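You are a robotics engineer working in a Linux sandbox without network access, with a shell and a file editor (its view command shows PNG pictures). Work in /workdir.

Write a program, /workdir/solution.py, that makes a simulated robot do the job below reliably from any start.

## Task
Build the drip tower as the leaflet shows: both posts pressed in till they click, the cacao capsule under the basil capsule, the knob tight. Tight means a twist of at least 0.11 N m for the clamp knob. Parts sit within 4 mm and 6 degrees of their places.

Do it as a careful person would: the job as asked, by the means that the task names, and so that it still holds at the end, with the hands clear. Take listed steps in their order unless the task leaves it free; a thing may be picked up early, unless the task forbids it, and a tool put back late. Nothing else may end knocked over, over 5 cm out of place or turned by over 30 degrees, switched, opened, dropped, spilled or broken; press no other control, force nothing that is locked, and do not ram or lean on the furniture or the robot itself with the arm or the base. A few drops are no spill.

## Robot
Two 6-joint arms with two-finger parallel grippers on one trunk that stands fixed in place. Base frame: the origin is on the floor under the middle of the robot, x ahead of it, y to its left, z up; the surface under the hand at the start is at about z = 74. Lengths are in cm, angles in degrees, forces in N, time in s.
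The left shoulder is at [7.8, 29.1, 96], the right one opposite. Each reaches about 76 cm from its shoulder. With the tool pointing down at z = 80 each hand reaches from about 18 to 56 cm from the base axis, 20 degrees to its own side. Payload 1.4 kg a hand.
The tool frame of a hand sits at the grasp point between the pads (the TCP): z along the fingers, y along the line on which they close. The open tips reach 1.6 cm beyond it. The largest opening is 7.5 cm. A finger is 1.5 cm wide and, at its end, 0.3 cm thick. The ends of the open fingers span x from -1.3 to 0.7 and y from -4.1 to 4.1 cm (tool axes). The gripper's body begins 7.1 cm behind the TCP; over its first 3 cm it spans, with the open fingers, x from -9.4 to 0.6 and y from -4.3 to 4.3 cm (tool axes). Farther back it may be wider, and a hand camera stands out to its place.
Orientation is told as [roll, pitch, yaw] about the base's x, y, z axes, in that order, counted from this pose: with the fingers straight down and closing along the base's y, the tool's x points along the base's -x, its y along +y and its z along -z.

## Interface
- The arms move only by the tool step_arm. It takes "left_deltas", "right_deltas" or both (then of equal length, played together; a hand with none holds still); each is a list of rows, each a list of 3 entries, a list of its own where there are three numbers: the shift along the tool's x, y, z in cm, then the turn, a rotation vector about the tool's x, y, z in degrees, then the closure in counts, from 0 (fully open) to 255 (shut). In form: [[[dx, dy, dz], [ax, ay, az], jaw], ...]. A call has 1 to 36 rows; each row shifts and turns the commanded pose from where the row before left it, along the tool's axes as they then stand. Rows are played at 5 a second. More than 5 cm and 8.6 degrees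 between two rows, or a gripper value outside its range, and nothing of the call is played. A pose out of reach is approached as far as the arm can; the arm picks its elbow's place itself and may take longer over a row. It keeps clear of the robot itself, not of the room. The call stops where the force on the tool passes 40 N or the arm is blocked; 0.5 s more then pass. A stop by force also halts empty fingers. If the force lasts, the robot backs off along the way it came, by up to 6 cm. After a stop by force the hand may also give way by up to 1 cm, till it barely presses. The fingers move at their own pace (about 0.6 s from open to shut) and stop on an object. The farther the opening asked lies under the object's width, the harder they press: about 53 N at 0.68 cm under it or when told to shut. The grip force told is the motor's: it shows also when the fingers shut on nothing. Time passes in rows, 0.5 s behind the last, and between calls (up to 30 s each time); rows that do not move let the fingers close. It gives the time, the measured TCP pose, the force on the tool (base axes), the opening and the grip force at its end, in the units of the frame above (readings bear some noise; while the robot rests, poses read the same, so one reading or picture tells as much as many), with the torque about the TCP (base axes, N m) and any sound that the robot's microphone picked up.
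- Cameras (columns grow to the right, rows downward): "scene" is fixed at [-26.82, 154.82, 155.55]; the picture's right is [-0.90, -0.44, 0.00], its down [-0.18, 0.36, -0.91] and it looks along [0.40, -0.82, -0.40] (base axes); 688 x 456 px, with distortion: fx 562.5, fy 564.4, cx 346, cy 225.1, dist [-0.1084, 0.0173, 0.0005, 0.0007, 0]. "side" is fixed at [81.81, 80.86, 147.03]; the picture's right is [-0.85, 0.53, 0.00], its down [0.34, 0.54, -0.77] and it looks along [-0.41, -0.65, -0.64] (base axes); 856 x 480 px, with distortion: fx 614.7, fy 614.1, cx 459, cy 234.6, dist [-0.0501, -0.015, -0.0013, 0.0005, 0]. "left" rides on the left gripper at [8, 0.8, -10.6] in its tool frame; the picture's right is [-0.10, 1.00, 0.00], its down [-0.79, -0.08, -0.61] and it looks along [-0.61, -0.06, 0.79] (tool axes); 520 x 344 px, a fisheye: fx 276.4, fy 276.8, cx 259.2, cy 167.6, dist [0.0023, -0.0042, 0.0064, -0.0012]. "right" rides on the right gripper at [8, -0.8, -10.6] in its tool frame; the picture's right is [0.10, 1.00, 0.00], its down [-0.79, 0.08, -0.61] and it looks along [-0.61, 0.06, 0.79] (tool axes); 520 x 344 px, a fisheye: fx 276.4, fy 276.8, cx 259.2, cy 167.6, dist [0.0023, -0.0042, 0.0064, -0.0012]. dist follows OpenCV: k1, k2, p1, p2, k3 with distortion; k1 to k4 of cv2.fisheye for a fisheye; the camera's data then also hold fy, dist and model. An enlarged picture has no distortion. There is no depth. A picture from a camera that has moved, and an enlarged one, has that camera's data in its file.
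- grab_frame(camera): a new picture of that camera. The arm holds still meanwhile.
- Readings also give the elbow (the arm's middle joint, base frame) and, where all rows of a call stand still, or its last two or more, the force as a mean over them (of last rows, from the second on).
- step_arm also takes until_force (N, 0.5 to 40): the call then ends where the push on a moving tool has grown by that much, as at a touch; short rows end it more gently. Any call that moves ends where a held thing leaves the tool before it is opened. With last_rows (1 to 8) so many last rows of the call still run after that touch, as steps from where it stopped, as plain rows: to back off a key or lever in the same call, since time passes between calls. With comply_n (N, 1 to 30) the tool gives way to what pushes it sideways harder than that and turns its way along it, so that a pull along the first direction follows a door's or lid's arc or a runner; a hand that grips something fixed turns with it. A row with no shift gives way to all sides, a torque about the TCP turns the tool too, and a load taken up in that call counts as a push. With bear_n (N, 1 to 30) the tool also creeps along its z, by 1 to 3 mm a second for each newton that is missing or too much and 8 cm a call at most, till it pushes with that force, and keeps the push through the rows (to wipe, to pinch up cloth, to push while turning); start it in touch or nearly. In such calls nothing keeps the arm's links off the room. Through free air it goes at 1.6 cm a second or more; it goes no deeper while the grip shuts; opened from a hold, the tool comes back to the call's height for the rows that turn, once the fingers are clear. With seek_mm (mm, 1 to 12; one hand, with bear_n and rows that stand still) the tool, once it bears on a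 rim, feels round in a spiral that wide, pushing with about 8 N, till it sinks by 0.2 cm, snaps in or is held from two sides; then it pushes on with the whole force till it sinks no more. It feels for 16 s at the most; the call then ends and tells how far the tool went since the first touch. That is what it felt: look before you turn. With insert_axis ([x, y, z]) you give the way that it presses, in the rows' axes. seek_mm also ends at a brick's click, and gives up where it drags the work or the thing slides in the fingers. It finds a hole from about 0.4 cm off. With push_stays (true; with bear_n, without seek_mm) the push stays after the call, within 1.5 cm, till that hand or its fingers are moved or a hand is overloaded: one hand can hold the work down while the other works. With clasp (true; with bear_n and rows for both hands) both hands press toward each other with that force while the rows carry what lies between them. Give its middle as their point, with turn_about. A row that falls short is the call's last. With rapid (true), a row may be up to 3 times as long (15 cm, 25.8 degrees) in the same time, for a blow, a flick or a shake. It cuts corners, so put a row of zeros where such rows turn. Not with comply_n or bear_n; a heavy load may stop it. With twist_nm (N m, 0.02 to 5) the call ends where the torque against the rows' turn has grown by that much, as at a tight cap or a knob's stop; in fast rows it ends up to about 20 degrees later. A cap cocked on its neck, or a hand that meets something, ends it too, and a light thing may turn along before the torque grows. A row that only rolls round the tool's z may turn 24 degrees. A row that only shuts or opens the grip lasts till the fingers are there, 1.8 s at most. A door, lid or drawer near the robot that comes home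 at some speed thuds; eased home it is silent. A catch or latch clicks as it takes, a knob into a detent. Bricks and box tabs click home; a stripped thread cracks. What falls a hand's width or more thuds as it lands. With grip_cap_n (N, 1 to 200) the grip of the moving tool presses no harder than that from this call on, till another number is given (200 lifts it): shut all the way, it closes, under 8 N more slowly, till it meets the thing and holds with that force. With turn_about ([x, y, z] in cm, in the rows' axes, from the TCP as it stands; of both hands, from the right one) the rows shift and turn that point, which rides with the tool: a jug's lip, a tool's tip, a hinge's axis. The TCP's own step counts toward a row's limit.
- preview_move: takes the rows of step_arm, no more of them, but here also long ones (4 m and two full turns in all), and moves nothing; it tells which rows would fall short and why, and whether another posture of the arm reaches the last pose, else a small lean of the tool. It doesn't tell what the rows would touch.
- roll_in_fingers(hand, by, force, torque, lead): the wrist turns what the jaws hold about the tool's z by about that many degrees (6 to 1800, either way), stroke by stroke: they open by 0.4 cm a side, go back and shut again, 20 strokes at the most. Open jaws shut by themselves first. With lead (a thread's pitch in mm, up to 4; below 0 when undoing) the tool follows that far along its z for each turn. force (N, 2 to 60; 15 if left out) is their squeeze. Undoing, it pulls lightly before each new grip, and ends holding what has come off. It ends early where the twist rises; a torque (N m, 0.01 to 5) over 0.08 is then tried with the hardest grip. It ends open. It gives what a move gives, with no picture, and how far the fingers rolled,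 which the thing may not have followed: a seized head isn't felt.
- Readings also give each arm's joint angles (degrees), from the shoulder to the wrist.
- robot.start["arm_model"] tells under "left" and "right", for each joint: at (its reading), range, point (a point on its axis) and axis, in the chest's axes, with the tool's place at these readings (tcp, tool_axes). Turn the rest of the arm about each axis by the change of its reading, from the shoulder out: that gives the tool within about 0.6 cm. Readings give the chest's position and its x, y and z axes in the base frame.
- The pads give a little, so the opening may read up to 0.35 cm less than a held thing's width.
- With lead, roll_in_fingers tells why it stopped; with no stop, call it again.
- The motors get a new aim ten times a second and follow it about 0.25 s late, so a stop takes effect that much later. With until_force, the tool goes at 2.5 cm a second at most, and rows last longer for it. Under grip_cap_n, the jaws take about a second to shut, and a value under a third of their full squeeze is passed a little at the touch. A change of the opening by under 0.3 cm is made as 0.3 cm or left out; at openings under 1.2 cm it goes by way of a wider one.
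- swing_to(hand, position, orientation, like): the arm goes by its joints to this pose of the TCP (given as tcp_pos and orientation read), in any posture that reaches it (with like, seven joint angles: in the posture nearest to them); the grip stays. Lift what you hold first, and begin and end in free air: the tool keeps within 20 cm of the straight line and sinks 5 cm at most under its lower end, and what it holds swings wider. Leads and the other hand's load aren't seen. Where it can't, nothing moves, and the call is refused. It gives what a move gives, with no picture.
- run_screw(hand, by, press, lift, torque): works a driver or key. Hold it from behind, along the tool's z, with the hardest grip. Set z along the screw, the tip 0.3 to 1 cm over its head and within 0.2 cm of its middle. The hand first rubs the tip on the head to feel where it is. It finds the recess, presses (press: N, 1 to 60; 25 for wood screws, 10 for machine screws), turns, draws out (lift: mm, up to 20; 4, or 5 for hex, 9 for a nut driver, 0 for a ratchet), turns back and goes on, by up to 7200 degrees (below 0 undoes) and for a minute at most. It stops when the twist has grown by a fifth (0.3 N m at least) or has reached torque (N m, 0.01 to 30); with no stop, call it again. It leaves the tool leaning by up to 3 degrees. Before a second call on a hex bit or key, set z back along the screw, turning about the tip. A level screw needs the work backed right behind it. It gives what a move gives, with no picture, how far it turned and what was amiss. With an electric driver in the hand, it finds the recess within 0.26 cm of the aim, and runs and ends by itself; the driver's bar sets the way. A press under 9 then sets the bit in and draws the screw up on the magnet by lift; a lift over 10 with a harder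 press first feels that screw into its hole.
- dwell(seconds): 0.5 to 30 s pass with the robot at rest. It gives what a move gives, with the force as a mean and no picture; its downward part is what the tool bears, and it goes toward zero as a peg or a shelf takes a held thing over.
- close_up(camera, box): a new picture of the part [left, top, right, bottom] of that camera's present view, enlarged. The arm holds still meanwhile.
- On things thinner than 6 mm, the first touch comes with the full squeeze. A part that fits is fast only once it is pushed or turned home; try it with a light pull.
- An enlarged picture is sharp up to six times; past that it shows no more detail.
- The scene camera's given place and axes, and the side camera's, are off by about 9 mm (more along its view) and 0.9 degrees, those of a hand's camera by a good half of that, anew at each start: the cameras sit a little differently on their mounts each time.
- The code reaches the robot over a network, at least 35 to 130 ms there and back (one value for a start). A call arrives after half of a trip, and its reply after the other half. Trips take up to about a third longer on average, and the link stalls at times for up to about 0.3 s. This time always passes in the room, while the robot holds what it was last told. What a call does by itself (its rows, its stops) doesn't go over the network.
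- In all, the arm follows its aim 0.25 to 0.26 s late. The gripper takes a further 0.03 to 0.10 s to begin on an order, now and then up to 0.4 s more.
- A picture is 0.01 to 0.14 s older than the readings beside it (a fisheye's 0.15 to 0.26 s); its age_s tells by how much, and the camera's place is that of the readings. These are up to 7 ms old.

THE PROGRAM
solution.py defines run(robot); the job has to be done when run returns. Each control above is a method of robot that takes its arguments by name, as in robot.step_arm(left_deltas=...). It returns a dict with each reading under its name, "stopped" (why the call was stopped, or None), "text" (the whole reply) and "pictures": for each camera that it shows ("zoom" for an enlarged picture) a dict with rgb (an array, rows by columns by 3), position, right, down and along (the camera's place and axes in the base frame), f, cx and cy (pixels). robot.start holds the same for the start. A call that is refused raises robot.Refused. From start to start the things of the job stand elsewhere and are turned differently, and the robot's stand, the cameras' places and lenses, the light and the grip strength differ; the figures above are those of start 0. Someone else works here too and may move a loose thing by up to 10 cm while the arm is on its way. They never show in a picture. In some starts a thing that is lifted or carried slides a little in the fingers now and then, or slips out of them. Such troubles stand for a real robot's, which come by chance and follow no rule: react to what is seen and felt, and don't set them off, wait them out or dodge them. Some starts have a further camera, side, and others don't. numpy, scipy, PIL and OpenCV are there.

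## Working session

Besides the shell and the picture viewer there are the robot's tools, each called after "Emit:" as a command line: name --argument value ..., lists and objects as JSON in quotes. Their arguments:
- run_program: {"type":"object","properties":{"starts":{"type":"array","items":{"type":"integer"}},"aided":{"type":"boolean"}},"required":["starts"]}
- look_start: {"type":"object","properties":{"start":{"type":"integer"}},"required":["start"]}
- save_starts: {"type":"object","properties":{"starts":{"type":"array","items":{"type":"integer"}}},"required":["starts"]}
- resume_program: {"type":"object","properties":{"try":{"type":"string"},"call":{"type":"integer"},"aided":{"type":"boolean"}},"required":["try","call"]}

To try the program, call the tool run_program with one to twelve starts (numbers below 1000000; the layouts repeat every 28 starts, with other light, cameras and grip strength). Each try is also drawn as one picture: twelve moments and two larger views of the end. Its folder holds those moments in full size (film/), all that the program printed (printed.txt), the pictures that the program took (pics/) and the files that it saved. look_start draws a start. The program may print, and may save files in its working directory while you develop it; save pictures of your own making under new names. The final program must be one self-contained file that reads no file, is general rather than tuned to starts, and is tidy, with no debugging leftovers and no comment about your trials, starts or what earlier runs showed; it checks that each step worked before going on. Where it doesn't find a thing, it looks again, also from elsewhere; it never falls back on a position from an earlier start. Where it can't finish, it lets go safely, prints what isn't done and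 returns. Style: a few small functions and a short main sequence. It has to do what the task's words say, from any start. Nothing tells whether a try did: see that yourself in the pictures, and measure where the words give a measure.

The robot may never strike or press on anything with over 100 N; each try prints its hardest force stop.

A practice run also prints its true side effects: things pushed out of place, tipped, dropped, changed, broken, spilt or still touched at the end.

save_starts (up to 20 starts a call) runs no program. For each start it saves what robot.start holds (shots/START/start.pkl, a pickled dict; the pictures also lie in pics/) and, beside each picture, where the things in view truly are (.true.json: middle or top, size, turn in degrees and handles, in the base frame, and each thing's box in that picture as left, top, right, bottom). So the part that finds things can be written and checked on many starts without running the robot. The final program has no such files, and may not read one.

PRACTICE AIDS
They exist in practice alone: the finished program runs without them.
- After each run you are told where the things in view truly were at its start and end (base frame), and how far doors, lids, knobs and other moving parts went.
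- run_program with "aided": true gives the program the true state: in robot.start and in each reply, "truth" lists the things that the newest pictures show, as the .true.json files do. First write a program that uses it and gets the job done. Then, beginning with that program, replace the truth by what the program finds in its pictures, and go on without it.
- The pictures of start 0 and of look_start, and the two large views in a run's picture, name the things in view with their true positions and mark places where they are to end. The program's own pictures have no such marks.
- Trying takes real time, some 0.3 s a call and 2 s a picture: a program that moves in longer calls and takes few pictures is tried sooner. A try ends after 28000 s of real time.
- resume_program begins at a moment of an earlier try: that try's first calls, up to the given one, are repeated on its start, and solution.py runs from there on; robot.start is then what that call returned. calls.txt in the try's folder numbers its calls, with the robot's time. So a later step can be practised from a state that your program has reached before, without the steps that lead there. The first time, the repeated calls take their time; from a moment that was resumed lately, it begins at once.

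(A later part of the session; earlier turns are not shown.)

```bash
cd /workdir/src; cat f_scene.py g_arm.py
```

```text
# ---------------------------------------------------------------- the scene: what is where, and what is in the way

TRUNK = Shape().solid(corners(26, 88, 79, 3.5), corners(26, 88, 86, 3.5)).solid(corners(18, 70, 86, 2), corners(18, 70, 100, 2))
TABLE_TOP = Shape().solid(corners(300, 300, TABLE - 9), corners(300, 300, TABLE - 1))
CAMERA_BOOM = Shape().solid(corners(3, 3.6, -10.4, 8.3), corners(3, 3.6, -13.6, 8.3)).solid(
    corners(7, 1.4, -11.6, 3.5), corners(7, 1.4, -13, 3.5))
LIMBS = [Shape().solid(ring(3.8, -3, count=8), ring(3.8, length + 3, count=8)) for length in (UPPER_ARM, FOREARM)]
LIMBS += [Shape().solid(corners(10.5, 6, 2, -2.3), corners(10.5, 6, WRIST_LINK + 3, -2.3))]
FOREARM_BALLS = np.array([[0, 0, z, 4.2] for z in np.linspace(3, FOREARM, 5)])
MOTOR_BALL = np.array([[-4.9, 0, WRIST_LINK, 4.1]])
SEEN = .55


class View:
    """A picture from one arm's camera, with the postures of both arms at that moment."""

    def __init__(self, arm, picture, arms):
        self.arm, self.picture, self.postures = arm, picture, [(a, a.q, a.width) for a in arms]
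        self.q, self.width = arm.q, arm.width

    @property
    def camera(self):
        return self.arm.frames(self.q)[6] @ self.arm.mount.T

    @cached_property
    def free(self):
        """A mask of the pixels that neither the hand nor the picture's border spoils."""
        mask = self.picture.mask(gripper_shape(round(self.width, 1)).solids[:-1], inv(self.arm.mount.T))
        mask[int(self.picture.pixels(np.array([0, .5, 1]))[Y]):] = 0
        return mask

    def __enter__(self):
        self.now = [(arm, arm.q, arm.width) for arm, _, _ in self.postures]
        self.restore(self.postures)

    def __exit__(self, *_):
        self.restore(self.now)

    @staticmethod
    def restore(postures):
        for arm, q, arm.width in postures:
            arm.set_joints(q)


class Scene:
    def __init__(self):
        self.belief, self.arms, self.at_rest = Belief(), [], True
        self.built, self.tried, self.clicked, self.lost = [], [], False, None
        self.things = {name: Thing(self.belief, name, shape) for name, shape in SHAPES.items()}

    def __getitem__(self, name):
        return self.things[name]

    def note(self, reply, at_rest):
        self.at_rest, self.clicked = at_rest, self.clicked or bool(re.search('heard:.*(snap|click)', reply['text']))
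        for arm in self.arms:
            arm.read(reply)

    def forget(self, thing):
        thing.put(thing.pose, np.zeros(6))
        thing.known, self.lost = False, thing

    def known(self, but=()):
        return [thing for thing in self.things.values() if thing.known and thing not in but]

    @property
    def tower(self):
        return [self[BASE], *self.built]

    def loose(self, but=()):
        """The parts that lie on the table by themselves."""
        return [thing for thing in self.known([*but, *self.tower]) if not thing.holder and thing.name not in RACKS
                and apply(thing.pose, thing.shape.skin)[:, Z].min() < TABLE + .3]

    def nests(self, thing, near=None):
        """The thing's pose in its hole in a rack, if it has one and that is near the given pose."""
        poses = [self[rack].pose @ NESTS[rack][thing.name] for rack in RACKS if self[rack].known and thing.name in NESTS[rack]]
        return [P for P in poses if near is None or norm((P - near)[:3, 3]) < 1]

    @staticmethod
    def arm_shapes(arm):
        frames = arm.frames(arm.q)
        return [(gripper_shape(round(arm.width, 1)), arm.pose), (CAMERA_BOOM, arm.pose), *zip(LIMBS, frames[1:4])]

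    def screens(self, arm, but=()):
        """All that may hide something from the arm's camera, with poses from that camera."""
        back = inv(arm.camera)
        screens = [(TABLE_TOP, back, 0)] + [(thing.shape, back @ thing.pose, .04) for thing in self.known(but)]
        for other in self.arms:
            shapes = self.arm_shapes(other)
            screens += [(shape, back @ T, .12) for shape, T in (shapes[:1] if other is arm else shapes)]
        return screens

    def furniture(self, but=()):
        """The things that no hand holds, and the robot's trunk, as shapes with poses."""
        return [(thing.shape, thing.pose) for thing in self.known(but) if not thing.holder] + [(TRUNK, np.eye(4))]

    def obstacles(self, arm):
        """All that the arm must keep clear of."""
        load = [(thing.shape, thing.pose) for thing in self.known() if thing.holder is arm.other]
        return self.furniture() + self.arm_shapes(arm.other) + load

    def relative(self, arm, thing):
        """The thing's pose from the arm's camera, and the slopes of its error."""
        return inv(arm.camera) @ thing.pose, adjoint(inv(thing.pose)) @ (thing.slopes() - arm.camera_slopes())

    def fit(self, arm, picture, thing, thorough=False):
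        """The thing's fit from where it is expected. A thorough one, if poor, is tried from all over its doubt."""
        T, J = self.relative(arm, thing)
        prior = J @ self.belief.cov @ J.T
        screens = self.screens(arm, [thing, self[GLASS]] if thing.name in CAPSULES else [thing])
        fits = [Fit(picture, thing.shape, T, prior, screens)]
        if thorough and fits[0].score < .75:
            offsets = 1.3 * arm.random.multivariate_normal(np.zeros(6), prior, 24, check_valid='ignore')
            fits += [Fit(picture, thing.shape, T @ twist(offset), prior / 3, screens) for offset in offsets]
        return max(fits, key=lambda fit: (fit.score + .04 * (fit is fits[0])) * (fit.count > .6 * fits[0].count))

    def absorb(self, arm, thing, fit):
        def residual():
            T, J = self.relative(arm, thing)
            return between(T, fit.T) + fit.remainder(), J
        self.belief.update(residual, fit.noise())

    def watch(self, arm, picture, things, doubtful=()):
        """Corrects the estimate by the things that show where they are expected, the clearest first. Returns their fits."""
        fits = {thing: self.fit(arm, picture, thing, thing in doubtful) for thing in things}
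        for rank, thing in enumerate(sorted(things, key=lambda thing: -fits[thing].score ** 4 * fits[thing].count)):
            if rank and fits[thing].count >= 10:
                fits[thing] = self.fit(arm, picture, thing, thing in doubtful)
            if fits[thing].score > SEEN + 2.5 / max(fits[thing].count, 1):
                self.absorb(arm, thing, fits[thing])
        return fits

    def watch_fingers(self, arm, picture):
        """Corrects the camera's place on the hand by the fingers' outline."""
        def relative():
            return inv(arm.mount.T), self.belief.slopes((arm.mount, -adjoint(arm.mount.T)))

        def residual():
            T, J = relative()
            return between(T, fit.T) + fit.remainder(), J
        T, J = relative()
        fit = Fit(picture, gripper_shape(arm.width), T, J @ self.belief.cov @ J.T, [], self_hiding=False)
        if fit.score > .7:
            self.belief.update(residual, fit.noise() + np.diag(spread(.04, .04, .15, .15) ** 2))
        return fit.score > .7


def clearance(balls, obstacles, table=True):
    """For each row of balls (middle and radius), the least distance to the obstacles; at most 4 cm."""
    points, radii = balls[..., :3].reshape(-1, 3), balls[..., 3].ravel()
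    gaps = np.minimum(points[:, Z] - TABLE if table else np.inf, radii + 4)
    for shape, T in obstacles:
        middle, radius = shape.bounds
        near = np.flatnonzero(np.square(points - apply(T, middle)).sum(1) < np.square(radius + gaps))
        if len(near):
            local = apply(inv(T), points[near])
            gaps[near] = np.min([gaps[near]] + [solid.distance(local) for solid in shape.solids], 0)
    return (gaps - radii).reshape(balls.shape[:-1]).min(-1)


def carry(T, balls):
    """The balls moved to each of the poses T."""
    points = apply(T, balls[:, :3])
    return np.concatenate([points, np.broadcast_to(balls[:, 3:], points.shape[:-1] + (1,))], -1)


def as_balls(points):
    return np.c_[points, np.zeros(len(points))]


# ---------------------------------------------------------------- moving an arm

TRAVEL = np.array([.8, .8, .6, .45, .35, .22])        # cm of the hand's travel per degree of each joint
STIFFNESS = np.array([157, 157, 157, 23, 17.5, 17.5])  # N cm per degree
SLACK = np.array([.5, .9, .9, 1, 1, 1])               # degrees that surely overcome a joint's friction
ROW_UNITS = np.repeat([1, 1 / DEG], 3)
FULL_OPENING = 7.5


class Stopped(Trouble):
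    """The robot has ended a move early."""


def extent(moves):
    """The size of twists in cm, with two degrees counting as one cm."""
    return np.maximum(norm(moves[..., :3], axis=-1), norm(moves[..., 3:], axis=-1) / DEG / 2)


def eased(length):
    """Fractions of a move that starts and ends gently and has steps of at most 1 / length."""
    u = np.linspace(0, 1, 1 + int(np.ceil(1.3 * length + 1e-6)))[1:]
    return u - .3 * np.sin(2 * np.pi * u) / (2 * np.pi)


class Arm(ArmModel):
    def __init__(self, robot, scene, name):
        super().__init__(scene.belief, 1 if name == 'left' else -1)
        self.robot, self.scene, self.name, self.opening = robot, scene, name, FULL_OPENING
        self.random = np.random.default_rng(0)
        scene.arms.append(self)
        self.read(robot.start)
        self.lens = as_picture(robot.start['pictures'][name])
        self.start_afresh()

    def start_afresh(self):
        """At the start and after a stop, the commanded pose is the measured one."""
        self.command, self.sent, self.bias = self.q, links(self.side, self.q)[6], np.zeros(6)

    @property
    def other(self):
        return next(arm for arm in self.scene.arms if arm is not self)

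    @property
    def held(self):
        return next((thing for thing in self.scene.known() if thing.holder is self), None)

    @property
    def home(self):
        return shift(30, 47 * self.side, 102) @ pointing(30 * self.side, 20)

    def read(self, reply):
        R = Rotation.from_euler('xyz', reply[self.name + '_orientation'], degrees=True).as_matrix()
        self.read_pose(pose(R, reply[self.name + '_tcp_pos']) @ pointing(0, 0))
        self.width, self.squeeze = reply[self.name + '_gripper_width'], reply[self.name + '_finger_force']

    def read_pose(self, T):
        q = solve_joints(self.side, inv(shoulder(self.side)) @ T)
        if np.isfinite(q).all():
            self.set_joints(q)

    def row_to(self, q):
        """The robot rounds rows to hundredths; each row makes up for what those before it have lost."""
        row = (between(self.sent, links(self.side, q)[6]) * ROW_UNITS).round(2)
        self.command, self.sent = q, self.sent @ twist(row / ROW_UNITS)
        return [row[:3].tolist(), row[3:].tolist(), round(255 * (1 - self.opening / FULL_OPENING))]

    def play(self, path, **options):
        """Sends the joint readings of path as rows."""
        for first in range(0, len(path), 36):
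            before = self.command, self.sent
            try:
                reply = self.robot.step_arm(**{self.name + '_deltas': [*map(self.row_to, path[first:first + 36])]}, **options)
            except self.robot.Refused as refusal:
                self.command, self.sent = before
                raise Trouble(str(refusal)) from refusal
            self.scene.note(reply, at_rest=False)
            if reply['stopped']:
                self.start_afresh()
                raise Stopped(reply['stopped'])

    def by_joints(self, a, b, step):
        """A path from posture a to posture b on which the tool makes about step cm a row."""
        tools = links(self.side, np.linspace(a, b, 9))[:, 6]
        return a + np.outer(eased(8 * extent(between(tools[:-1], tools[1:])).max() / step), b - a)

    def slide(self, T, step=1.0, load=0):
        """Moves the tool straight to T, about step cm a row; load is added to the joints' aim."""
        start = self.tool_at(self.command)
        move = between(start, self.tool_at(self.reach(T) + self.bias + load))
        self.play(self.reach(np.array([start @ twist(u * move) for u in eased(extent(move) / step)])))

    def reach(self, T):
        q = self.joints_for(T)
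        if np.min(joint_room(q)) < 0:
            raise Trouble(f'the {self.name} arm cannot reach that far')
        return q

    def aim(self, T, step=1.0):
        """Slides to T through free air, and learns how far friction and weight hold the joints back on such a way."""
        self.slide(T, step)
        self.bias = self.bias + self.reach(T) - self.q

    def drop_to(self, T, tip):
        """Comes down to T from a little higher till the tip is in place. Each time, the joints run and lag alike."""
        goal = self.reach(T)
        away = self.reach(shift(z=1.2) @ T) - goal
        for gain in (1, .7, .5, .5):
            far = goal + self.bias + np.where(away < -.05, -1, 1) * np.maximum(np.abs(away), SLACK)
            self.play(np.vstack([self.by_joints(self.command, far, 1), far, self.by_joints(far, goal + self.bias, .4)]))
            self.bias = self.bias + gain * (goal - self.q)
            if norm((apply(self.pose, tip) - apply(T, tip)) * [1, 1, .3]) < .07:
                return

    def wiggle(self, centre, radius, yaw):
        """Circles and twists round the present aim, so that a part that has caught at centre slips in."""
        u = np.linspace(0, 1, 25)[1:]
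        swell = np.sin(np.pi * u).clip(0) ** .5
        x, y = radius * swell * [np.cos(5 * np.pi * u), np.sin(5 * np.pi * u)]
        moves = shift(*centre) @ shift(x, y) @ turn(Z, yaw * swell * np.sin(8 * np.pi * u)) @ shift(*-centre)
        self.play(self.command + self.reach(moves @ self.pose) - self.reach(self.pose))

    def load(self, point, force, torque=(0, 0, 0), q=None):
        """How far the joints give, in degrees, when the hand exerts a force (N) at the point and a torque (N cm)."""
        points, axes = joint_lines(self.side, self.frames(self.q if q is None else q))
        return (np.cross(axes, point - points) @ force + axes @ torque) / STIFFNESS

    def push(self, T, load, step=1.0):
        """Moves toward T with a load. A heavy one is eased at the end, or the robot would take the arm for blocked."""
        goal = self.reach(T) + self.bias
        aim = np.clip(goal + load, LOWER + 1, UPPER - 1)
        lag = extent(between(self.tool_at(self.q), self.tool_at(aim)))
        ease = [aim] * 3 + [*self.by_joints(aim, self.q + (aim - self.q) * 3.5 / lag, step)] if lag > 4 else []
        self.play(np.vstack([self.by_joints(self.command, aim, step), *ease]))

    def relax(self):
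        """Takes back all push."""
        self.bias = np.zeros(6)
        with suppress(Stopped):
            self.slide(self.pose)

    def set_opening(self, opening, **options):
        self.opening = opening
        self.play(np.array([self.command] * 2), **options)

    def grip(self, force):
        """Shuts the fingers gently, then presses with this force."""
        for cap in sorted({min(force, 20), force}):
            self.set_opening(0, grip_cap_n=cap)

    def balls(self, q, width):
        frames = self.frames(q)
        return np.concatenate([carry(frames[..., 6, :, :], gripper_balls(width)),
                               carry(frames[..., 2, :, :], FOREARM_BALLS), carry(frames[..., 3, :, :], MOTOR_BALL)], -2)

    def room(self, q, obstacles):
        """The clearance of the arm and its load at the postures q."""
        widths = {round(self.width, 1)} | (set() if self.held else {self.opening})
        balls = [self.balls(q, width) for width in widths]
        if self.held:
            balls.append(carry(self.tool_at(q) @ self.held.T, as_balls(self.held.shape.skin)))
        return clearance(np.concatenate(balls, -2), obstacles)

    def route(self, goal, margin):
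        """Corners of a way to the posture goal that keeps a margin, except close to its ends."""
        obstacles, ends = self.scene.obstacles(self), np.array([self.q, goal])
        moves = [(shift(z=up), back) for up in (3, 8, 15, 24) for back in (0, 5, 13)]
        tools = [lift @ shift(*-back * outward) @ T for T in self.tool_at(ends) for lift, back in moves
                 for outward in [np.r_[(T - self.root.T)[:2, 3] / norm((T - self.root.T)[:2, 3]), 0]]]
        near = self.joints_for(np.array(tools + [self.home]))
        near = near[joint_room(near) > 2]
        mixed = self.random.dirichlet(np.full(len(near), .05), 40) @ near + self.random.normal(0, 9, (40, 6))
        vias = np.vstack([near, mixed[joint_room(mixed) > 2]])
        nodes = np.vstack([ends, vias[self.room(vias, obstacles) > margin]])
        costs = norm((nodes[:, None] - nodes) * TRAVEL, axis=2) + 3
        tight, checked = self.room(ends, obstacles), set()
        while True:
            total, previous = dijkstra(costs, indices=1, return_predecessors=True)
            if not np.isfinite(total[0]):
                return None
            way = [0]
            while way[-1] != 1:
                way.append(previous[way[-1]])
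            for a, b in set(zip(way, way[1:])) - checked:
                q = np.linspace(nodes[a], nodes[b], int(costs[a, b] / 1.2))
                need = np.min(tight - .15 + .08 * margin * norm((q[:, None] - ends) * TRAVEL, axis=2), 1)
                if (self.room(q, obstacles) < np.minimum(need, margin)).any():
                    costs[a, b] = costs[b, a] = np.inf
                    break
                checked.add((a, b))
            else:
                return nodes[way[1:]]

    def travel(self, T):
        """Moves the tool to T round all that is known."""
        goal = self.reach(T)
        for margin in (3, 2, 1.2):
            way = self.route(goal, margin)
            if way is not None:
                self.bias = np.zeros(6)
                return self.play(np.vstack([self.by_joints(a, b, 3.5) for a, b in zip([self.command, *way], way)]))
        raise Trouble(f'there is no free way for the {self.name} arm')

    def park(self):
        if extent(between(self.pose, self.home)) > 3:
            self.travel(self.home)

    def rest(self, seconds):
        self.scene.note(self.robot.dwell(seconds=seconds), at_rest=True)

    def snap(self, box=None):
        """A view from the hand's camera, of all it sees or enlarged from a box."""
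        if not self.scene.at_rest:
            self.rest(.5)
        reply = (self.robot.grab_frame(camera=self.name) if box is None else
                 self.robot.close_up(camera=self.name, box=[int(b) for b in box]))
        data = next(iter(reply['pictures'].values()))
        axes = Rotation.from_matrix(np.c_[data['right'], data['down'], data['along']]).as_matrix()
        self.read_pose(pose(axes, data['position']) @ inv(camera_mount(self.side)))
        return View(self, as_picture(data), self.scene.arms)
```

```bash
cd /workdir/src; cat i_look.py j_grasp.py k_handle.py
```

```text
# ---------------------------------------------------------------- close looks

class Lost(Trouble):
    """A thing is not where it was seen last."""

    def __init__(self, thing):
        super().__init__(f'the {thing.name} is not where it was')
        self.thing = thing


def zoom(arm, point, radius):
    """A view enlarged to a ball round the point."""
    seen = apply(inv(arm.camera), point)
    centre = arm.lens.pixels(seen)
    half = np.clip(1.15 * radius / norm(seen) * arm.lens.focal[0], 55, 170)
    centre = centre.clip(half + 1, arm.lens.size - half - 1)
    return arm.snap(np.r_[centre - half, centre + half])


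def look(arm, point, radius, things, thorough=False):
    """Corrects the estimate by a close look at the things and whatever else is round the point. Returns the fits."""
    scene, picture = arm.scene, zoom(arm, point, radius).picture
    near = [thing for thing in scene.known(things) if norm(thing.middle - point) < radius + thing.shape.bounds[1] + 3]
    for _ in range(2):
        fits = scene.watch(arm, picture, things + near, things * thorough)
        if mean_score(fits.values()) > SEEN:
            break
        scene.belief.loosen(arm.wobble, 4 * arm.WOBBLE)
    return fits


def is_seen(thing, fit):
    return fit.score > max(.64 * USUAL_SCORE.get(thing.name, .95), SEEN)


def viewpoint(arm, point, things, avoid=(), tilt=35, ranges=(9, 13, 19)):
    """A free pose from which the arm sees the things round the point, across the lines of sight in avoid."""
    scene = arm.scene
    azimuths, tilts, distances = (a.ravel() for a in np.meshgrid(np.arange(-150, 151, 10), np.arange(-5, 66, 10), ranges))
    tools = shift(*point) @ pointing(azimuths, tilts) @ shift((distances - 9) / 2, 0, -distances)
    q, eyes = arm.joints_for(tools), apply(tools, arm.mount.T[None, :3, 3])[:, 0]
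    sights = (point - eyes) / norm(point - eyes, axis=1, keepdims=True)
    costs = ((tilts - tilt) / 30) ** 2 + distances / 10 + norm((q - arm.q) * TRAVEL, axis=1) / 100
    costs += sum(3 * (sights @ line / norm(line)) ** 4 for line in avoid)
    usable = np.flatnonzero(joint_room(q) > 6)
    usable = usable[arm.room(q[usable], scene.obstacles(arm)) > 3]
    if not len(usable):
        raise Trouble(f'the {arm.name} arm finds no place to look from')
    usable = usable[np.argsort(costs[usable])[:40]]
    screens = [(shape, T, -.05) for shape, T in scene.obstacles(arm)]
    for thing in things:
        points = apply(thing.pose, thing.shape.points)
        points = points[np.argsort(norm(points - point, axis=1))[:50]]
        costs[usable] += [4 * hidden(points, eye, screens).mean() for eye in eyes[usable]]
    return tools[usable[np.argmin(costs[usable])]]


def nearest_arm(scene, point):
    return min(scene.arms, key=lambda arm: bool(arm.held) * 100 + norm(arm.root.T[:2, 3] - point[:2]))


def views_round(arm, thing, point):
    """Whole and enlarged views of the table round the point where a thing was, from three places."""
    views, sights, arm.opening = [], [], FULL_OPENING
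    arm.other.park()
    for _ in range(3):
        arm.travel(viewpoint(arm, point, [thing], sights, tilt=10, ranges=(15, 20, 26)))
        views += [arm.snap(), zoom(arm, point, 12), zoom(arm, point, 6)]
        sights.append(point - arm.camera[:3, 3])
    return views


def check_neighbours(scene, views):
    """Forgets the loose things that no longer show where the views should show them."""
    for thing in scene.known(scene.tower):
        clear = [v for v in best_views(views, thing.shape, thing.pose, 3) if norm(v.camera[:3, 3] - thing.middle) < 40]
        fits = []
        for view in clear:
            with view:
                fits.append(scene.fit(view.arm, view.picture, thing))
        fits = [fit for fit in fits if fit.count > .3 * len(thing.shape.points)]
        if fits and not thing.holder and not any(is_seen(thing, fit) for fit in fits):
            thing.known = False


def search_views(scene, views, region):
    """Looks in a region of the views for all that is missing."""
    check_neighbours(scene, views)
    missing = [thing for thing in scene.things.values() if not thing.known]
    accept_best(scene, views, [(thing, P) for thing in missing for P in scene.nests(thing)], .85)
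    find(scene, views, missing, region)


def search_round(scene, thing, guesses=()):
    """Looks closely round the thing's last place. Guesses that other views have led to need to convince less."""
    point = np.r_[thing.middle[:2], TABLE + 2]
    with suppress(Trouble):
        views = views_round(nearest_arm(scene, point), thing, point)
        search_views(scene, views, (point[:2] - 15, point[:2] + 15))
        accept_best(scene, views, guesses, .74)


def search(scene, thing):
    """Finds a thing: round its last place, then all over the table, and each time also where it has seemed to be."""
    for wide in (False, True):
        if wide and not thing.known:
            search_views(scene, survey_all(scene, stray=1), WHOLE_TABLE)
        elif not wide and thing.middle[X] > 15:
            search_round(scene, thing)
        if not thing.known and thing.hunch[0] > .55:
            thing.T, thing.hunch = thing.hunch[1], (0, None)
            search_round(scene, thing, [(thing, thing.T)])
    if not thing.known:
        raise Trouble(f'the {thing.name} cannot be found')


# ---------------------------------------------------------------- choosing grasps

def grip(z, width, x=0, azimuth=0, out=0):
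    """How far down a part the fingertips go, and how wide it is there; its z stays in the hand's middle plane."""
    return shift(x, 0, z) @ turn(Z, azimuth) @ shift(y=out), width


def pinch(tilt):
    """The tool at a tilt, with the lowest point of its fingertips level with the origin."""
    return shift(z=.37 * np.abs(np.cos(tilt * DEG)) + .7 * np.abs(np.sin(tilt * DEG))) @ pointing(0, tilt) @ inv(PAD)


def arm_grips(neck):
    return [grip(.2, 1.7, neck, azimuth) for azimuth in (0, 180)] + [grip(.3, 3.1, 0, azimuth) for azimuth in (90, -90)]


def ring_grips(radius):
    return [grip(.2, .73, ARM_REACH, azimuth, out) for azimuth in range(0, 360, 20) for out in (radius, -radius)
            if out * np.sin(azimuth * DEG) < 2]


GRIPS = {  # the squeeze and the grips
    FLASK: (25, [grip(2.1, 5.7), grip(5.5, 3.1)]), FUNNEL: (20, [grip(2, 4.9)]), GLASS: (25, [grip(4.85, 5.14)]),
    RESERVOIR: (25, [grip(4.55, 5.72), grip(5.55, 5.72)]), FILTER: (25, [grip(5.8, .5)]), CACAO: (15, [grip(.95, 4.28)]),
    BASIL: (15, [grip(.95, 4.28)]), SPREADER: (20, [grip(.75, 5.15)]), LID: (20, [grip(.75, 5.7)]),
    KNOB: (30, [grip(1.3, 3)]), NEEDLE: (20, [grip(6.8, 1.65)]), SMALL_ARM: (60, arm_grips(3.4)),
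    LARGE_ARM: (60, arm_grips(3.2)), LONG_POST: (60, [grip(z, 2.7) for z in (6.4, 8.9, 11.4)]),
    SHORT_POST: (60, [grip(z, 2.7) for z in (5.4, 7.9)])}
ROUGH_GRIPS = {SMALL_ARM: ring_grips(3.1), LARGE_ARM: ring_grips(3.4)}  # good enough for a move on the table
TILTS = np.r_[-10:60:5, 60:121:10]
STAND_OFF = 7
Grasp = namedtuple('Grasp', 'cost arm T width')  # T is the tool's pose in the part's frame


def alike(shape):
    """The turns that leave a shape as it is."""
    return turn(Z, np.arange(shape.symmetry) * 360 / shape.symmetry)


def opening_for(width):
    return min(max(width + 1.7, 2.6), FULL_OPENING)


def grasp_costs(arm, thing, P, grasps, width, rise, obstacles):
    """How awkward it is to take or leave the thing at P with each of the grasps; inf where it can't be done.

    Once the thing is in the hand, less room is asked for.
    """
    tools, spare = P @ grasps, -.3 if thing.holder else .15
    q = arm.joints_for(np.array([tools, tools @ shift(z=-3), tools @ shift(z=-STAND_OFF), shift(z=rise) @ tools]))
    room, costs = joint_room(q).min(0), np.full(grasps.shape[:-2], np.inf)
    usable = room > (.5 if thing.holder else 4)
    if usable.any():
        q = q[:, usable]
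        balls = arm.balls(q, opening_for(width))
        gaps = clearance(balls, obstacles, False).min(0)
        if not thing.holder:
            gaps = np.minimum(gaps, 2 * clearance(balls[:3], [(thing.shape, P)], False).min(0))
        over_table = balls[0, ..., Z] - balls[0, ..., 3] - TABLE - .7 * (balls[0, ..., 3] > 0)
        free = (gaps > spare) & (over_table.min(-1) > spare - .1)
        costs[usable] = np.where(free, .5 / np.maximum(gaps, .1) + 12 / room[usable] + ((q[0, :, 4] - 90) / 50) ** 2
                                 + (q[0, :, 5] / 100) ** 2 + ((180 - lean(tools[usable]) - 15) / 35) ** 2, np.inf)
    return costs


def rise_from(scene, thing, P):
    """How far the thing has to be lifted from P to come free."""
    heights = np.arange(2, 13)
    free = clearance(carry(shift(z=heights) @ P, as_balls(thing.shape.skin)), scene.furniture([thing])) > 1
    return heights[free.argmax()]


def ways_to_take(scene, thing, grips, obstacles, P=None):
    """The best grasp for each arm, grip and tilt by which the thing can be taken.

    Those that hide it from the camera, or were tried before, rank lower.
    """
    P = thing.pose if P is None else P
    ways, rise = [], rise_from(scene, thing, P)
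    tilts = TILTS if lean(P) < 20 else np.r_[TILTS, -TILTS[TILTS > 10]]
    for arm, (place, width) in itertools.product(scene.arms, grips):
        grasps = alike(thing.shape) @ place @ pinch(tilts[:, None])
        costs = grasp_costs(arm, thing, P, grasps, width, rise, obstacles)
        eyes = (P @ grasps @ shift(z=-2.5) @ arm.mount.T)[costs < np.inf, :3, 3]
        costs[costs < np.inf] += 1.5 * hidden(eyes, apply(P, thing.shape.bounds[0]), [(*entry, 0) for entry in obstacles])
        for T in scene.tried:
            costs += 3 * (norm((P @ grasps - T) * [1, 1, 1, .2], axis=(2, 3)) < .6)
        ways += [Grasp(row.min(), arm, T[row.argmin()], width) for row, T in zip(costs, grasps) if row.min() < np.inf]
    return sorted(ways, key=lambda way: way.cost)


def plan_transfer(scene, thing, ways, P):
    """Of the ways to take the thing, the best one by which it can also be lowered to P."""
    best, obstacles, rise = Grasp(np.inf, None, None, 0), scene.furniture([thing]), rise_from(scene, thing, P) + 1
    for way in ways:
        if way.cost < best.cost:
            cost = way.cost + grasp_costs(way.arm, thing, P, alike(thing.shape) @ way.T, way.width, rise, obstacles).min()
            best = min(best, way._replace(cost=cost), key=lambda plan: plan.cost)
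    return best if best.arm else None


def best_turn(arm, thing, P, rise):
    """Of the turns that leave the held thing as it is, the one that suits the hand best at P."""
    turns = alike(thing.shape)
    costs = grasp_costs(arm, thing, P, turns @ inv(thing.T), arm.width, rise, arm.scene.furniture())
    if not np.isfinite(costs).any():
        raise Trouble(f'the {thing.name} cannot be set down as it is held')
    return turns[costs.argmin()]


def rest_places(scene, thing, keep_out):
    """Free places, best first: in a rack, else on the table and near, roomy, upright and turned as the tower needs."""
    spots = shift(*np.mgrid[34:53:3, -44:47:3].reshape(2, -1), TABLE)
    ways = [(abs(yaw) / 15, turn(Z, 180 + yaw)) for yaw in (range(-135, 136, 15) if thing.shape.symmetry == 1 else [0])
            if thing.name != NEEDLE]
    if thing.holder:
        ways += [(30, pointing(azimuth, 10) @ thing.T) for azimuth in (-40, 0, 40)]
    elif lean(thing.pose) > 10:
        level = turn(Z, -np.degrees(np.arctan2(thing.pose[Y, Z], thing.pose[X, Z]))) @ thing.pose
        ways += [(6 + abs(yaw) / 15, turn(Z, yaw) @ level) for yaw in range(-90, 91, 30)]
    places = []
    for cost, way in ways:
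        poses = spots @ shift(*-apply(way, thing.shape.bounds[0])[:2], -apply(way, thing.shape.skin)[:, Z].min()) @ way
        balls = carry(poses, np.c_[thing.shape.skin, np.full(len(thing.shape.skin), 2)])
        gaps = 2 + clearance(balls, scene.furniture([thing]) + keep_out, False)
        radii = np.min([norm(spots[:, :2, 3] - arm.root.T[:2, 3], axis=1) for arm in scene.arms], 0)
        costs = cost + 12 / np.maximum(gaps, .1) + norm(spots[:, :3, 3] - thing.middle, axis=1) / 15 + np.abs(radii - 38) / 8
        costs += 20 * (balls[..., X].min(1) < 29)
        places += [(costs[i], poses[i]) for i in np.argsort(costs)[:25] if gaps[i] > 2]
    nests = [] if scene.nests(thing, thing.pose) else scene.nests(thing)
    return nests + [P for _, P in sorted(places, key=lambda place: place[0])]


# ---------------------------------------------------------------- taking and leaving a part

SLIP = spread(.15, .15, 2, 2)


def sight(arm, thing, sigma):
    """A close look at a thing that may have moved by about sigma, and a wider one if it is not there nor hidden."""
    for wider in (False, True):
        thing.shake(sigma * (1 + 3 * wider))
        fit = look(arm, thing.middle, thing.shape.bounds[1] + 1.5 + 2 * wider, [thing], wider)[thing]
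        if is_seen(thing, fit) or fit.count < 10:
            return
    raise Lost(thing)


def is_wedged(arm, glass):
    """Whether a glass fits a picture best with its foot well under the table's top."""
    scene, eye, picture = arm.scene, arm.camera[:3, 3], zoom(arm, glass.middle, 6).picture
    line, fits = glass.pose[:3, 3] + 5 * glass.pose[:3, Z] - eye, [scene.fit(arm, picture, glass)]
    for depth in (2, 3.3):
        with scene.belief.trial():
            glass.put(shift(*eye + line * (TABLE + 5 - depth - eye[Z]) / line[Z] - 5 * UP), spread(.6, .3, 1, 0))
            fits.append(scene.fit(arm, picture, glass, thorough=True))
    return (arm.camera @ max(fits, key=lambda fit: fit.score * (fit.count > 30)).T)[Z, 3] < TABLE - 1


def reach_for(thing, grasp):
    """Brings the open fingers round the thing."""
    arm = grasp.arm
    arm.scene.tried.append(thing.pose @ grasp.T)
    arm.other.park()
    arm.opening = opening_for(grasp.width)
    arm.travel(thing.pose @ grasp.T @ shift(z=-STAND_OFF))
    sight(arm, thing, spread(.15, .02, .3, 2) if lean(thing.pose) < 4 else SLIP)
    if thing.name in BEAKERS and is_wedged(arm, thing):
        arm.scene.forget(thing)
        raise Trouble(f'the {thing.name} is wedged, and must not be forced')
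    arm.aim(thing.pose @ grasp.T @ shift(z=-2.5), 1.5)
    sight(arm, thing, spread(.03, .01, .1, .3))
    arm.aim(thing.pose @ grasp.T @ shift(z=-.9), .6)
    arm.slide(thing.pose @ grasp.T, .4)


def close_on(thing, grasp, force):
    grasp.arm.grip(force)
    if not -.5 < grasp.arm.width - grasp.width < .35:
        raise Lost(thing)


def take(thing, grasp):
    """Picks the thing up and lifts it free."""
    arm = grasp.arm
    reach_for(thing, grasp)
    close_on(thing, grasp, GRIPS[thing.name][0])
    thing.origin, arm.scene.clicked = thing.pose, False
    thing.put(thing.pose, spread(.1, .05, 1, 1.5), like=thing, holder=arm)
    lift_free(arm)
    sight(arm, thing, SLIP / 2)


def lift_free(arm):
    arm.slide(shift(z=rise_from(arm.scene, arm.held, arm.held.pose)) @ arm.pose, .7)


def let_go(arm, width):
    """Opens the hand and draws it back."""
    arm.relax()
    if thing := arm.held:
        thing.put(thing.pose, spread(.06, .06, .7, .7), like=thing)
    arm.set_opening(opening_for(width))
    ways = arm.pose @ shift(z=-np.arange(0, STAND_OFF + 1))
    arm.slide(ways[np.minimum.accumulate(joint_room(arm.joints_for(ways)) > 1).sum() - 1])


def lower(arm, P, up, most, least=3):
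    """Lowers the held thing along up till it bears on P with the least force. Returns how far above P it stays.

    Where it sticks on the way, it is wiggled, and pressed with the most force at most.
    """
    thing, force, step = arm.held, 0, .4

    def height():
        return (thing.pose - P)[:3, 3] @ up
    while force <= most and height() > -.6 and (height() > .25 or force < least):
        before = height()
        arm.slide(shift(*(before - step) * up) @ P @ inv(thing.T), .3, arm.load(P[:3, 3], -force * up))
        if force > 2 and before - height() < step / 2:
            arm.wiggle(thing.pose[:3, 3], .3 + force / 30, 3 * (thing.shape.symmetry < 24))
        stuck = before - height() < step / 2
        force, step = (force + 1.5, .3) if stuck else (max(force - 1.5, 0), np.clip(height(), .3, min(step + .1, 1)))
    return height()


def put_down(arm, P):
    """Sets the held thing down at P, on the table or in a rack. A beaker is not pressed on its nozzle."""
    scene, thing = arm.scene, arm.held
    rise, nested = rise_from(scene, thing, P), scene.nests(thing, P)
    P = P @ best_turn(arm, thing, P, rise + 1)
    arm.travel(shift(z=rise + 1) @ P @ inv(thing.T))
    for _ in range(3):
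        with suppress(Lost):
            sight(arm, thing, SLIP)
        if nested:
            look(arm, thing.pose[:3, 3], 8, [thing])
            P[:3, 3] = scene.nests(thing)[0][:3, 3]
        arm.aim(shift(z=rise - 1.2) @ P @ inv(thing.T), .6)
        if lower(arm, P, UP, *((6, 3) if nested else (3, 3 * (thing.name not in BEAKERS)))) < .8:
            let_go(arm, arm.width)
            return sight(arm, thing, SLIP)
        arm.slide(shift(z=rise) @ P @ inv(thing.T), .6)
    raise Trouble(f'the {thing.name} does not come to rest')


def put_back(arm):
    """Sets the held thing down where it came from, or else on a free place."""
    scene, thing = arm.scene, arm.held
    arm.relax()
    with suppress(Trouble):
        lift_free(arm)
    arm.other.park()
    for P in scene.nests(thing) + [thing.origin] + rest_places(scene, thing, []):
        if plan_transfer(scene, thing, [Grasp(0, arm, inv(thing.T), arm.width)], P):
            return put_down(arm, P)
    raise Trouble(f'there is no place for the {thing.name}')


def clear_hands(scene):
    """After a move that has failed, gets both hands empty and clear."""
    for arm in scene.arms:
        arm.rest(1)
        if arm.held and arm.width < .25:
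            scene.forget(arm.held)
        if arm.held:
            put_back(arm)
        elif not arm.opening or arm.room(arm.q, scene.furniture()) < 1:
            let_go(arm, arm.width)


def burden(scene, thing):
    """A loose thing that leans over this one, if there is any."""
    lifted = carry(shift(z=np.arange(1, 5)) @ thing.pose, as_balls(thing.shape.skin))
    return next((other for other in scene.loose([thing]) if lean(other.pose) > 10 and other.middle[Z] > thing.middle[Z] + 1
                 and clearance(lifted, [(other.shape, other.pose)], False).min() < .5), None)


def set_aside(scene, thing, keep_out=()):
    """Moves a loose thing to a free and handy place, or else a neighbour that is in the way."""
    if other := burden(scene, thing):
        return set_aside(scene, other, keep_out)
    grips = GRIPS[thing.name][1] + ROUGH_GRIPS.get(thing.name, [])
    ways = ways_to_take(scene, thing, grips, scene.furniture([thing]))
    for P in rest_places(scene, thing, list(keep_out))[:200] if ways else ():
        if grasp := plan_transfer(scene, thing, ways, P):
            take(thing, grasp)
            return put_down(grasp.arm, P)
    for other in sorted(scene.loose([thing]), key=lambda other: norm(other.middle - thing.middle))[:3]:
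        if len(ways_to_take(scene, thing, grips, scene.furniture([thing, other]))) > len(ways):
            return set_aside(scene, other, [*keep_out, (Shape().solid(ring(9, -5), ring(9, 5)), shift(*thing.middle))])
    if apply(thing.pose, thing.shape.skin)[:, Z].max() > TABLE + 3.5:
        raise Trouble(f'the {thing.name} cannot be taken from where it is')
    pull_nearer(scene, thing, grips)
```

```bash
cd /workdir/src; cat l_base.py l_pull.py z_main.py
```

```text
# ---------------------------------------------------------------- drawing the base into the reach of both arms

BASE_GOAL = np.array([39, -4, 180])
BASE_METRIC = np.array([1, 1, 9 * DEG])  # weighs x, y and yaw as friction does


def wall_holds(x, y, azimuth, width, tilts, cost):
    """Pinches of the wall between a hollow of the base and its outside, with the fingertips 0.6 cm down."""
    return [Grasp(cost + ((tilt - 10) / 25) ** 2, None, shift(x, y, 2.4) @ turn(Z, side) @ shift(-.7 * np.cos(2 * tilt * DEG))
                  @ pointing(0, tilt) @ shift(-.7, 0, -1.45), width) for side in (azimuth, azimuth + 180) for tilt in tilts]


BASE_HOLDS = wall_holds(8.25, 0, 90, 3.5, range(0, 41, 5), 1.5) + wall_holds(-7.86, 0, 90, 4.28, range(30, 51, 5), 4)
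for edge in (1, -1):
    BASE_HOLDS += wall_holds(RECESS_X, 4.4 * edge, 0, 2.8, range(0, 41, 5), 1)
    BASE_HOLDS += wall_holds(SOCKET_X, 3.26 * edge, 0, 5.08, range(30, 51, 5), 4)


def flat_pose(place):
    return shift(place[..., 0], place[..., 1], TABLE) @ turn(Z, place[..., 2])


def flat_place(thing):
    return np.r_[thing.pose[:2, 3], heading(thing.pose) % 360]


def base_gaps(places, thing):
    """How near the base comes to the thing at each of its places (x, y, yaw)."""
    points = apply(thing.pose, thing.shape.skin)
    local = apply(inv(flat_pose(places)), points[points[:, Z] < TABLE + 8][::2])
    return norm((np.abs(local[..., :2]) - [10, 5.8]).clip(0), axis=-1).min(-1)


def wear(ways, holds):
    """How much each cm of the ways loosens each of the holds. A slanted pinch bears little twist."""
    moves, tools = np.gradient(ways, axis=-2), np.array([hold.T for hold in holds])
    moves = apply(turn(Z, -ways[..., 2]), (moves / norm(moves * BASE_METRIC, axis=-1, keepdims=True))[..., None, :])[..., 0, :]
    torques = moves @ [tools[:, Y, 3], -tools[:, X, 3], np.full(len(holds), BASE_METRIC[2] ** 2 / DEG)]
    slants = np.clip((160 - lean(tools)) / 10, 0, 1)
    return .8 * slants + (torques / [hold.width for hold in holds] / (4 - 3.2 * slants)) ** 4


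def towed(start, holds, random, count):
    """Ways of ten places along which the base trails after one of the holds, when that is pulled toward the robot."""
    points = np.array([hold.T[:, 3] for hold in holds])[random.integers(len(holds), size=count), :, None]
    pulls = apply(turn(Z, random.uniform(130, 230, count)), np.array([[1, 0, 0]]))[:, 0]
    steps, places = random.uniform(.5, 2, (count, 1)), [np.tile(start, (count, 1))]
    for _ in range(9):
        levers = (turn(Z, places[-1][:, 2]) @ points)[:, :3, 0]
        moves = np.c_[pulls[:, :2], np.cross(levers, pulls)[:, Z] * DEG / BASE_METRIC[2] ** 2]
        places.append(places[-1] + steps * moves / norm(moves * BASE_METRIC, axis=1, keepdims=True))
    return np.array(places)


def drag_ways(start, holds, random):
    """Many ways of twenty places from the start to near the goal, and what speaks against each."""
    offsets = random.uniform(-1, 1, (3000, 3)) * [2.5, 4, 12]
    goals = BASE_GOAL + offsets
    vias = start + (goals - start) * random.uniform(-.2, 1.2, goals.shape).clip(0, 1) + random.normal(0, [3, 5, 20], goals.shape)
    vias[:, 0] = vias[:, 0].clip(34, max(start[0], 45))
    first = np.concatenate([np.linspace(start, vias[:2500], 10), towed(start, holds, random, 500)], 1)
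    ways = np.concatenate([first, np.linspace(first[-1], goals, 11)[1:]]).swapaxes(0, 1)
    steps = norm(np.gradient(ways, axis=1) * BASE_METRIC, axis=2)
    early = steps * np.exp(-steps.cumsum(1) / 8) / 8
    costs = steps.sum(1) / 22 + norm(offsets / [2.5, 4, 12], axis=1) / 2 + 100 * (ways[..., 0].min(1) < min(start[0], 34) - 1)
    return ways, costs + (early[..., None] * wear(ways, holds) ** .5).sum(1).min(1)


def plan_drag(scene):
    """A way for the base (rows of x, y, yaw) that passes the racks, and the loose things that are in that way."""
    base, loose, blocks = scene[BASE], scene.loose(), {}
    holds = [hold for hold in BASE_HOLDS if any(joint_room(arm.joints_for(base.pose @ hold.T)) > 4 for arm in scene.arms)]
    ways, costs = drag_ways(flat_place(base), holds or BASE_HOLDS, np.random.default_rng(0))
    for thing in scene.known([base]):
        gaps = base_gaps(ways, thing)
        need = np.minimum(np.linspace(gaps[0, 0] - .3, gaps[0, 0] + 6, 20), np.r_[[2] * 19, 3])
        blocks[thing] = (gaps < need).any(1)
        costs += blocks[thing] * (100 if thing not in loose else 3 if thing.name in BEAKERS else 1)
    for best in np.argsort(costs)[:40]:
        if costs[best] < 100 and plan_stroke(scene, ways[best], loose):
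            return ways[best], [thing for thing in blocks if blocks[thing][best]]
    raise Trouble('there is no free way for the base')


def fine(way):
    """The way in steps of at most 1 cm."""
    along = np.r_[0, norm(np.diff(way, axis=0) * BASE_METRIC, axis=1).cumsum()]
    return np.array([np.interp(np.linspace(0, along[-1], int(along[-1]) + 2), along, c) for c in way.T]).T


def plan_stroke(scene, way, without=()):
    """The hold by which the base can follow most of the way, and that part of the way."""
    plans, way, obstacles = [], fine(way), scene.furniture([scene[BASE], *without])
    for arm, (hold, worn) in itertools.product(scene.arms, zip(BASE_HOLDS, wear(way, BASE_HOLDS).cumsum(0).T)):
        tools = flat_pose(way[:max(np.sum(worn < 14), 5)]) @ hold.T
        q = arm.joints_for(np.array([tools[0] @ shift(z=-5), shift(z=1.2) @ tools[0], *tools]))
        usable = np.minimum.accumulate(joint_room(q) > np.arange(len(q)).clip(3, 10))
        if usable[2]:
            usable[usable] = clearance(arm.balls(q[usable], opening_for(hold.width)), obstacles) > 1
            count = np.minimum.accumulate(usable).sum() - 2
            if count >= min(4, len(way)):
                cost = hold.cost + 10 / joint_room(q[2]) + worn[count - 1] / count
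                plans.append((min(count, 25) / cost, hold._replace(arm=arm), way[:count]))
    return max(plans, key=lambda plan: plan[0], default=[0])[1:]


def draw_along(base, hold, way):
    """Draws the held base along the way, a centimetre at a time, with no more force than it takes."""
    arm, force = hold.arm, 6
    for _ in range(len(way) + 12):
        place = flat_place(base)
        move = way[min(norm((way - place) * BASE_METRIC, axis=1).argmin() + 3, len(way) - 1)] - place
        length = norm(move * BASE_METRIC)
        if length < 1 or force > 26 or abs(arm.width - hold.width) > .6 or abs(base.pose[Z, 3] - TABLE) > .8:
            return
        x, y, torque = force * move / length * BASE_METRIC ** 2 / [1, 1, DEG]
        load = arm.load(base.middle, (x, y, 0), (0, 0, torque)) + arm.load(arm.pose[:3, 3], (0, 0, -3 - .15 * force))
        arm.push(flat_pose(place + move / length) @ inv(base.T), load)
        force += np.clip(2.5 - 2.5 * norm((flat_place(base) - place) * BASE_METRIC), -2, 2)


def drag(base, hold, way):
    """Pinches the base by a wall and draws it along the way."""
    arm = hold.arm
    arm.other.park()
    arm.opening = hold.width + 1.1
    arm.travel(base.pose @ hold.T @ shift(z=-5))
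    sight(arm, base, spread(.15, 0, 0, 1))
    arm.aim(shift(z=1.2) @ base.pose @ hold.T)
    arm.push(shift(z=-.2) @ base.pose @ hold.T, arm.load(arm.pose[:3, 3], (0, 0, -4)), .3)
    arm.grip(60)
    base.put(base.pose, spread(.1, 0, 0, 1), like=base, holder=arm)
    with suppress(Trouble):
        draw_along(base, hold, way)
    arm.relax()
    base.put(flat_pose(flat_place(base)), spread(.7, 0, 0, 5))
    let_go(arm, hold.width)
    sight(arm, base, spread(.3, 0, 0, 2))


def base_is_near(scene):
    return (np.abs(flat_place(scene[BASE]) - BASE_GOAL) < [4, 6, 17]).all()


def bring_base_nearer(scene):
    """One move toward having the base in place: a thing out of its way, a stroke, or a thing out of the hand's way."""
    base, (way, blockers) = scene[BASE], plan_drag(scene)
    swept = [(base.shape, T) for T in flat_pose(way[::-2])]
    if blockers:
        return set_aside(scene, min(blockers, key=lambda thing: thing.middle[X]), swept)
    if plan := plan_stroke(scene, way):
        return drag(base, *plan)
    nearest = min(scene.loose(), key=lambda thing: (not plan_stroke(scene, way, [thing]), norm(thing.middle - base.middle)))
    set_aside(scene, nearest, swept + [(base.shape, shift(-20) @ base.pose)])


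# ---------------------------------------------------------------- pulling a flat thing nearer with the shut fingertips

TIP_CORNERS = corners(1.4, .56, 1.47)


def fingertip(T):
    """The lowest point of the shut fingertips."""
    points = apply(T, TIP_CORNERS)
    weights = np.exp(-(points[..., Z:] - points[..., Z:].min(-2, keepdims=True)) / .05)
    return (points * weights).sum(-2) / weights.sum(-2)


def touches():
    """Tool poses, also rolled ones, with the shut fingertips resting on the origin."""
    azimuths, tilts, rolls = (a.ravel() for a in np.mgrid[-90:91:10, 10:71:5, -100:101:25])
    tools = pointing(azimuths, tilts) @ turn(Z, rolls)
    return shift(*-fingertip(tools).T) @ tools


def catches(thing, direction):
    """Where the fingertips can catch the thing: each point, the way from there to the touch, and the longest stroke."""
    if thing.name in (SMALL_ARM, LARGE_ARM) and lean(thing.pose) < 10:
        hoop, collar = apply(thing.pose, np.array([[ARM_REACH, 0, .3], [0, 0, 1.4]]))
        rim = hoop + (thing.shape.solids[1].bore - .3) * direction + .65 * UP
        return [(hoop + 1.1 * direction, 0, 6), (collar + .3 * direction, 0, 3), (rim, 0, 3)]
    skin = apply(thing.pose, thing.shape.skin)
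    edge = np.r_[thing.middle[:2], TABLE + .6] - ((thing.middle - skin) @ direction).max() * direction
    hole = np.r_[thing.middle[:2], skin[:, Z].max()] - .3 * direction
    return [(edge - gap * direction, gap, 6) for gap in (1, 2.3)] + [(hole, 0, 2)]


def plan_pull(scene, thing, move):
    """How the fingertips can make most of the move: its worth, the arm, the tool's pose and the stroke."""
    direction, plans = move / norm(move), []
    for arm, (point, gap, longest) in itertools.product(scene.arms, catches(thing, direction)):
        starts = shift(*point) @ touches()
        tools = shift(*np.outer(direction, np.arange(round(min(norm(move), longest)) + 1)))[:, None] @ starts
        q = arm.joints_for(np.concatenate([tools[:1] @ shift(z=-5), shift(z=1.2) @ tools[:1], tools]))
        usable = np.minimum.accumulate(joint_room(q) > 3)
        if gap and usable[2].any():
            usable[2, usable[2]] = clearance(arm.balls(q[2, usable[2]], 0), [(thing.shape, thing.pose)], False) > .1
        if usable[4].any():
            balls = arm.balls(q[usable], 0)
            over_table = (balls[..., Z] - balls[..., 3] - TABLE - .8 * (balls[..., 3] > 0)).min(-1)
            usable[usable] = (clearance(balls, scene.furniture([thing]), False) > .8) & (over_table > 0)
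            lengths = np.minimum.accumulate(usable).sum(0) - 3
            worth = lengths * (lengths > 1) / (1 + ((180 - lean(starts)) / 50) ** 2 + 4 / joint_room(q[2]).clip(1))
            plans.append((worth.max(), arm, starts[worth.argmax()], (lengths[worth.argmax()] + gap) * direction))
    return max(plans, key=lambda plan: plan[0], default=[0])


def pull(thing, arm, T, move):
    """Lays the fingertips into or behind the thing and draws them by move, with no more force than it takes."""
    offset, direction, force, gone = T[:3, 3] - thing.middle, move / norm(move), 0, 0
    arm.other.park()
    arm.opening = 0
    arm.travel(T @ shift(z=-5))
    sight(arm, thing, spread(.15, .02, .3, 1))
    T = pose(T[:3, :3], thing.middle + offset)
    start, press = fingertip(T), 3 * (fingertip(T)[Z] > TABLE + .8)
    arm.aim(shift(z=1.2) @ T)
    arm.push(T, arm.load(start, (0, 0, -press)), .3)
    for _ in range(16):
        load = arm.load(fingertip(arm.pose), force * direction - [0, 0, press + .2 * force])
        arm.push(shift(*min(gone + 1, norm(move)) * direction) @ T, load, 1.5)
        before, made = gone, fingertip(arm.pose) - start
        gone = max(made @ direction, gone)
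        force = max(force + np.clip(2.5 - 3 * (gone - before), -2, 2), 0)
        if gone > norm(move) - .5 or force > 10 or abs(made[Z]) > .9:
            break
    arm.relax()
    arm.slide(shift(z=2) @ arm.pose)
    arm.opening = FULL_OPENING
    arm.slide(arm.pose @ shift(z=-5))
    thing.T = shift(*.7 * gone * direction) @ thing.T
    sight(arm, thing, spread(.3 + gone / 6, 0, 0, 2 + gone))


def pull_nearer(scene, thing, grips):
    """Slides a flat thing toward where it can be taken."""
    obstacles, options = scene.furniture([thing]), []
    for azimuth in np.radians(range(90, 271, 15)):
        moves = np.outer(np.arange(13), [np.cos(azimuth), np.sin(azimuth), 0])
        poses = shift(*moves.T) @ thing.pose
        gaps = clearance(carry(poses, as_balls(thing.shape.skin)), obstacles, False)
        for length in range(3, np.minimum.accumulate(gaps >= min(gaps[0], 1.2)).sum(), 3):
            ways = ways_to_take(scene, thing, grips, obstacles, poses[length])
            distance = min(norm((poses[length] - arm.root.T)[:2, 3]) for arm in scene.arms)
            options.append((min([12] + [way.cost for way in ways]) + length / 6 + distance / 4, moves[length]))
    for _, move in sorted(options, key=lambda option: option[0]):
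        worth, *plan = plan_pull(scene, thing, move)
        if worth > 0:
            return pull(thing, *plan)
    raise Trouble(f'the {thing.name} is out of reach')


# ---------------------------------------------------------------- the job

def explore(scene):
    """Surveys the table, and searches for what has not shown."""
    for stray in (0, 1, 1):
        if not scene[BASE].known:
            learn_scene(scene, survey_all(scene, stray))
    if not scene[BASE].known:
        raise Trouble('the base cannot be found')
    for thing in sorted(scene.things.values(), key=lambda thing: thing.name not in RACKS):
        with suppress(Trouble):
            if not thing.known:
                search(scene, thing)


def find_again(scene, step, thing):
    """A part that was lost over its seat may have fallen in."""
    P = seat(scene, step) @ shift(z=step.release * (step.name == KNOB))
    if not (thing.name == step.name and norm((thing.pose - P)[:2, 3]) < 3 and shows_at_seat(scene, step, P)):
        scene.lost = None
        search(scene, thing)


def advance(scene, step):
    """Makes the next move toward having this step of the leaflet done."""
    thing = scene[step.name]
    if missing := [other for other in (scene[BASE], scene.lost, thing) if other and not other.known]:
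        return find_again(scene, step, missing[0])
    if not scene.built and not base_is_near(scene):
        return bring_base_nearer(scene)
    if not stands_in_seat(scene, step):
        return carry_to_seat(scene, step)
    if step.name == KNOB:
        screw_tight(scene, step)
    elif step.name in UNFASTENED and not scene.clicked:
        press_home(scene, step)
    if in_seat(scene, step):
        scene.built.append(thing)
        if thing.shape.symmetry > 4:
            thing.put(seat(scene, step), ROUND_PLAY, like=scene[step.support])


def persist(scene, step):
    """Goes on till the step is done, and gets the hands clear after each move that fails."""
    failures, failed = 0, False
    for _ in range(40):
        try:
            clear_hands(scene) if failed else advance(scene, step)
            failed = False
        except Trouble as trouble:
            print(f'{step.name}: {trouble}')
            failures, failed = failures + 1, True
            if isinstance(trouble, Lost) and scene.built and trouble.thing in scene.tower:
                jostle(scene, [BASE], 20)
            elif isinstance(trouble, Lost) and not trouble.thing.holder:
                scene.forget(trouble.thing)
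        if scene[step.name] in scene.built:
            return
        if failures > 8:
            break
    raise Trouble(f'the {step.name} could not be built in')


def build(scene):
    for step in LEAFLET[len(scene.built):]:
        persist(scene, step)


def withdraw(scene):
    """Leaves both hands empty and clear of the tower."""
    with suppress(Trouble):
        clear_hands(scene)
    for arm in scene.arms:
        with suppress(Trouble):
            if arm.held:
                lower(arm, shift(z=TABLE - apply(arm.held.pose, arm.held.shape.skin)[:, Z].min()) @ arm.held.pose, UP, 3)
        with suppress(Trouble):
            if not arm.opening:
                let_go(arm, arm.width)
            arm.park()


def run(robot):
    scene = Scene()
    for name in ('left', 'right'):
        Arm(robot, scene, name)
    try:
        explore(scene)
        build(scene)
    except Trouble as trouble:
        print(f'Giving up, as {trouble}. Not done:', ', '.join(step.name for step in LEAFLET[len(scene.built):]))
    withdraw(scene)
```

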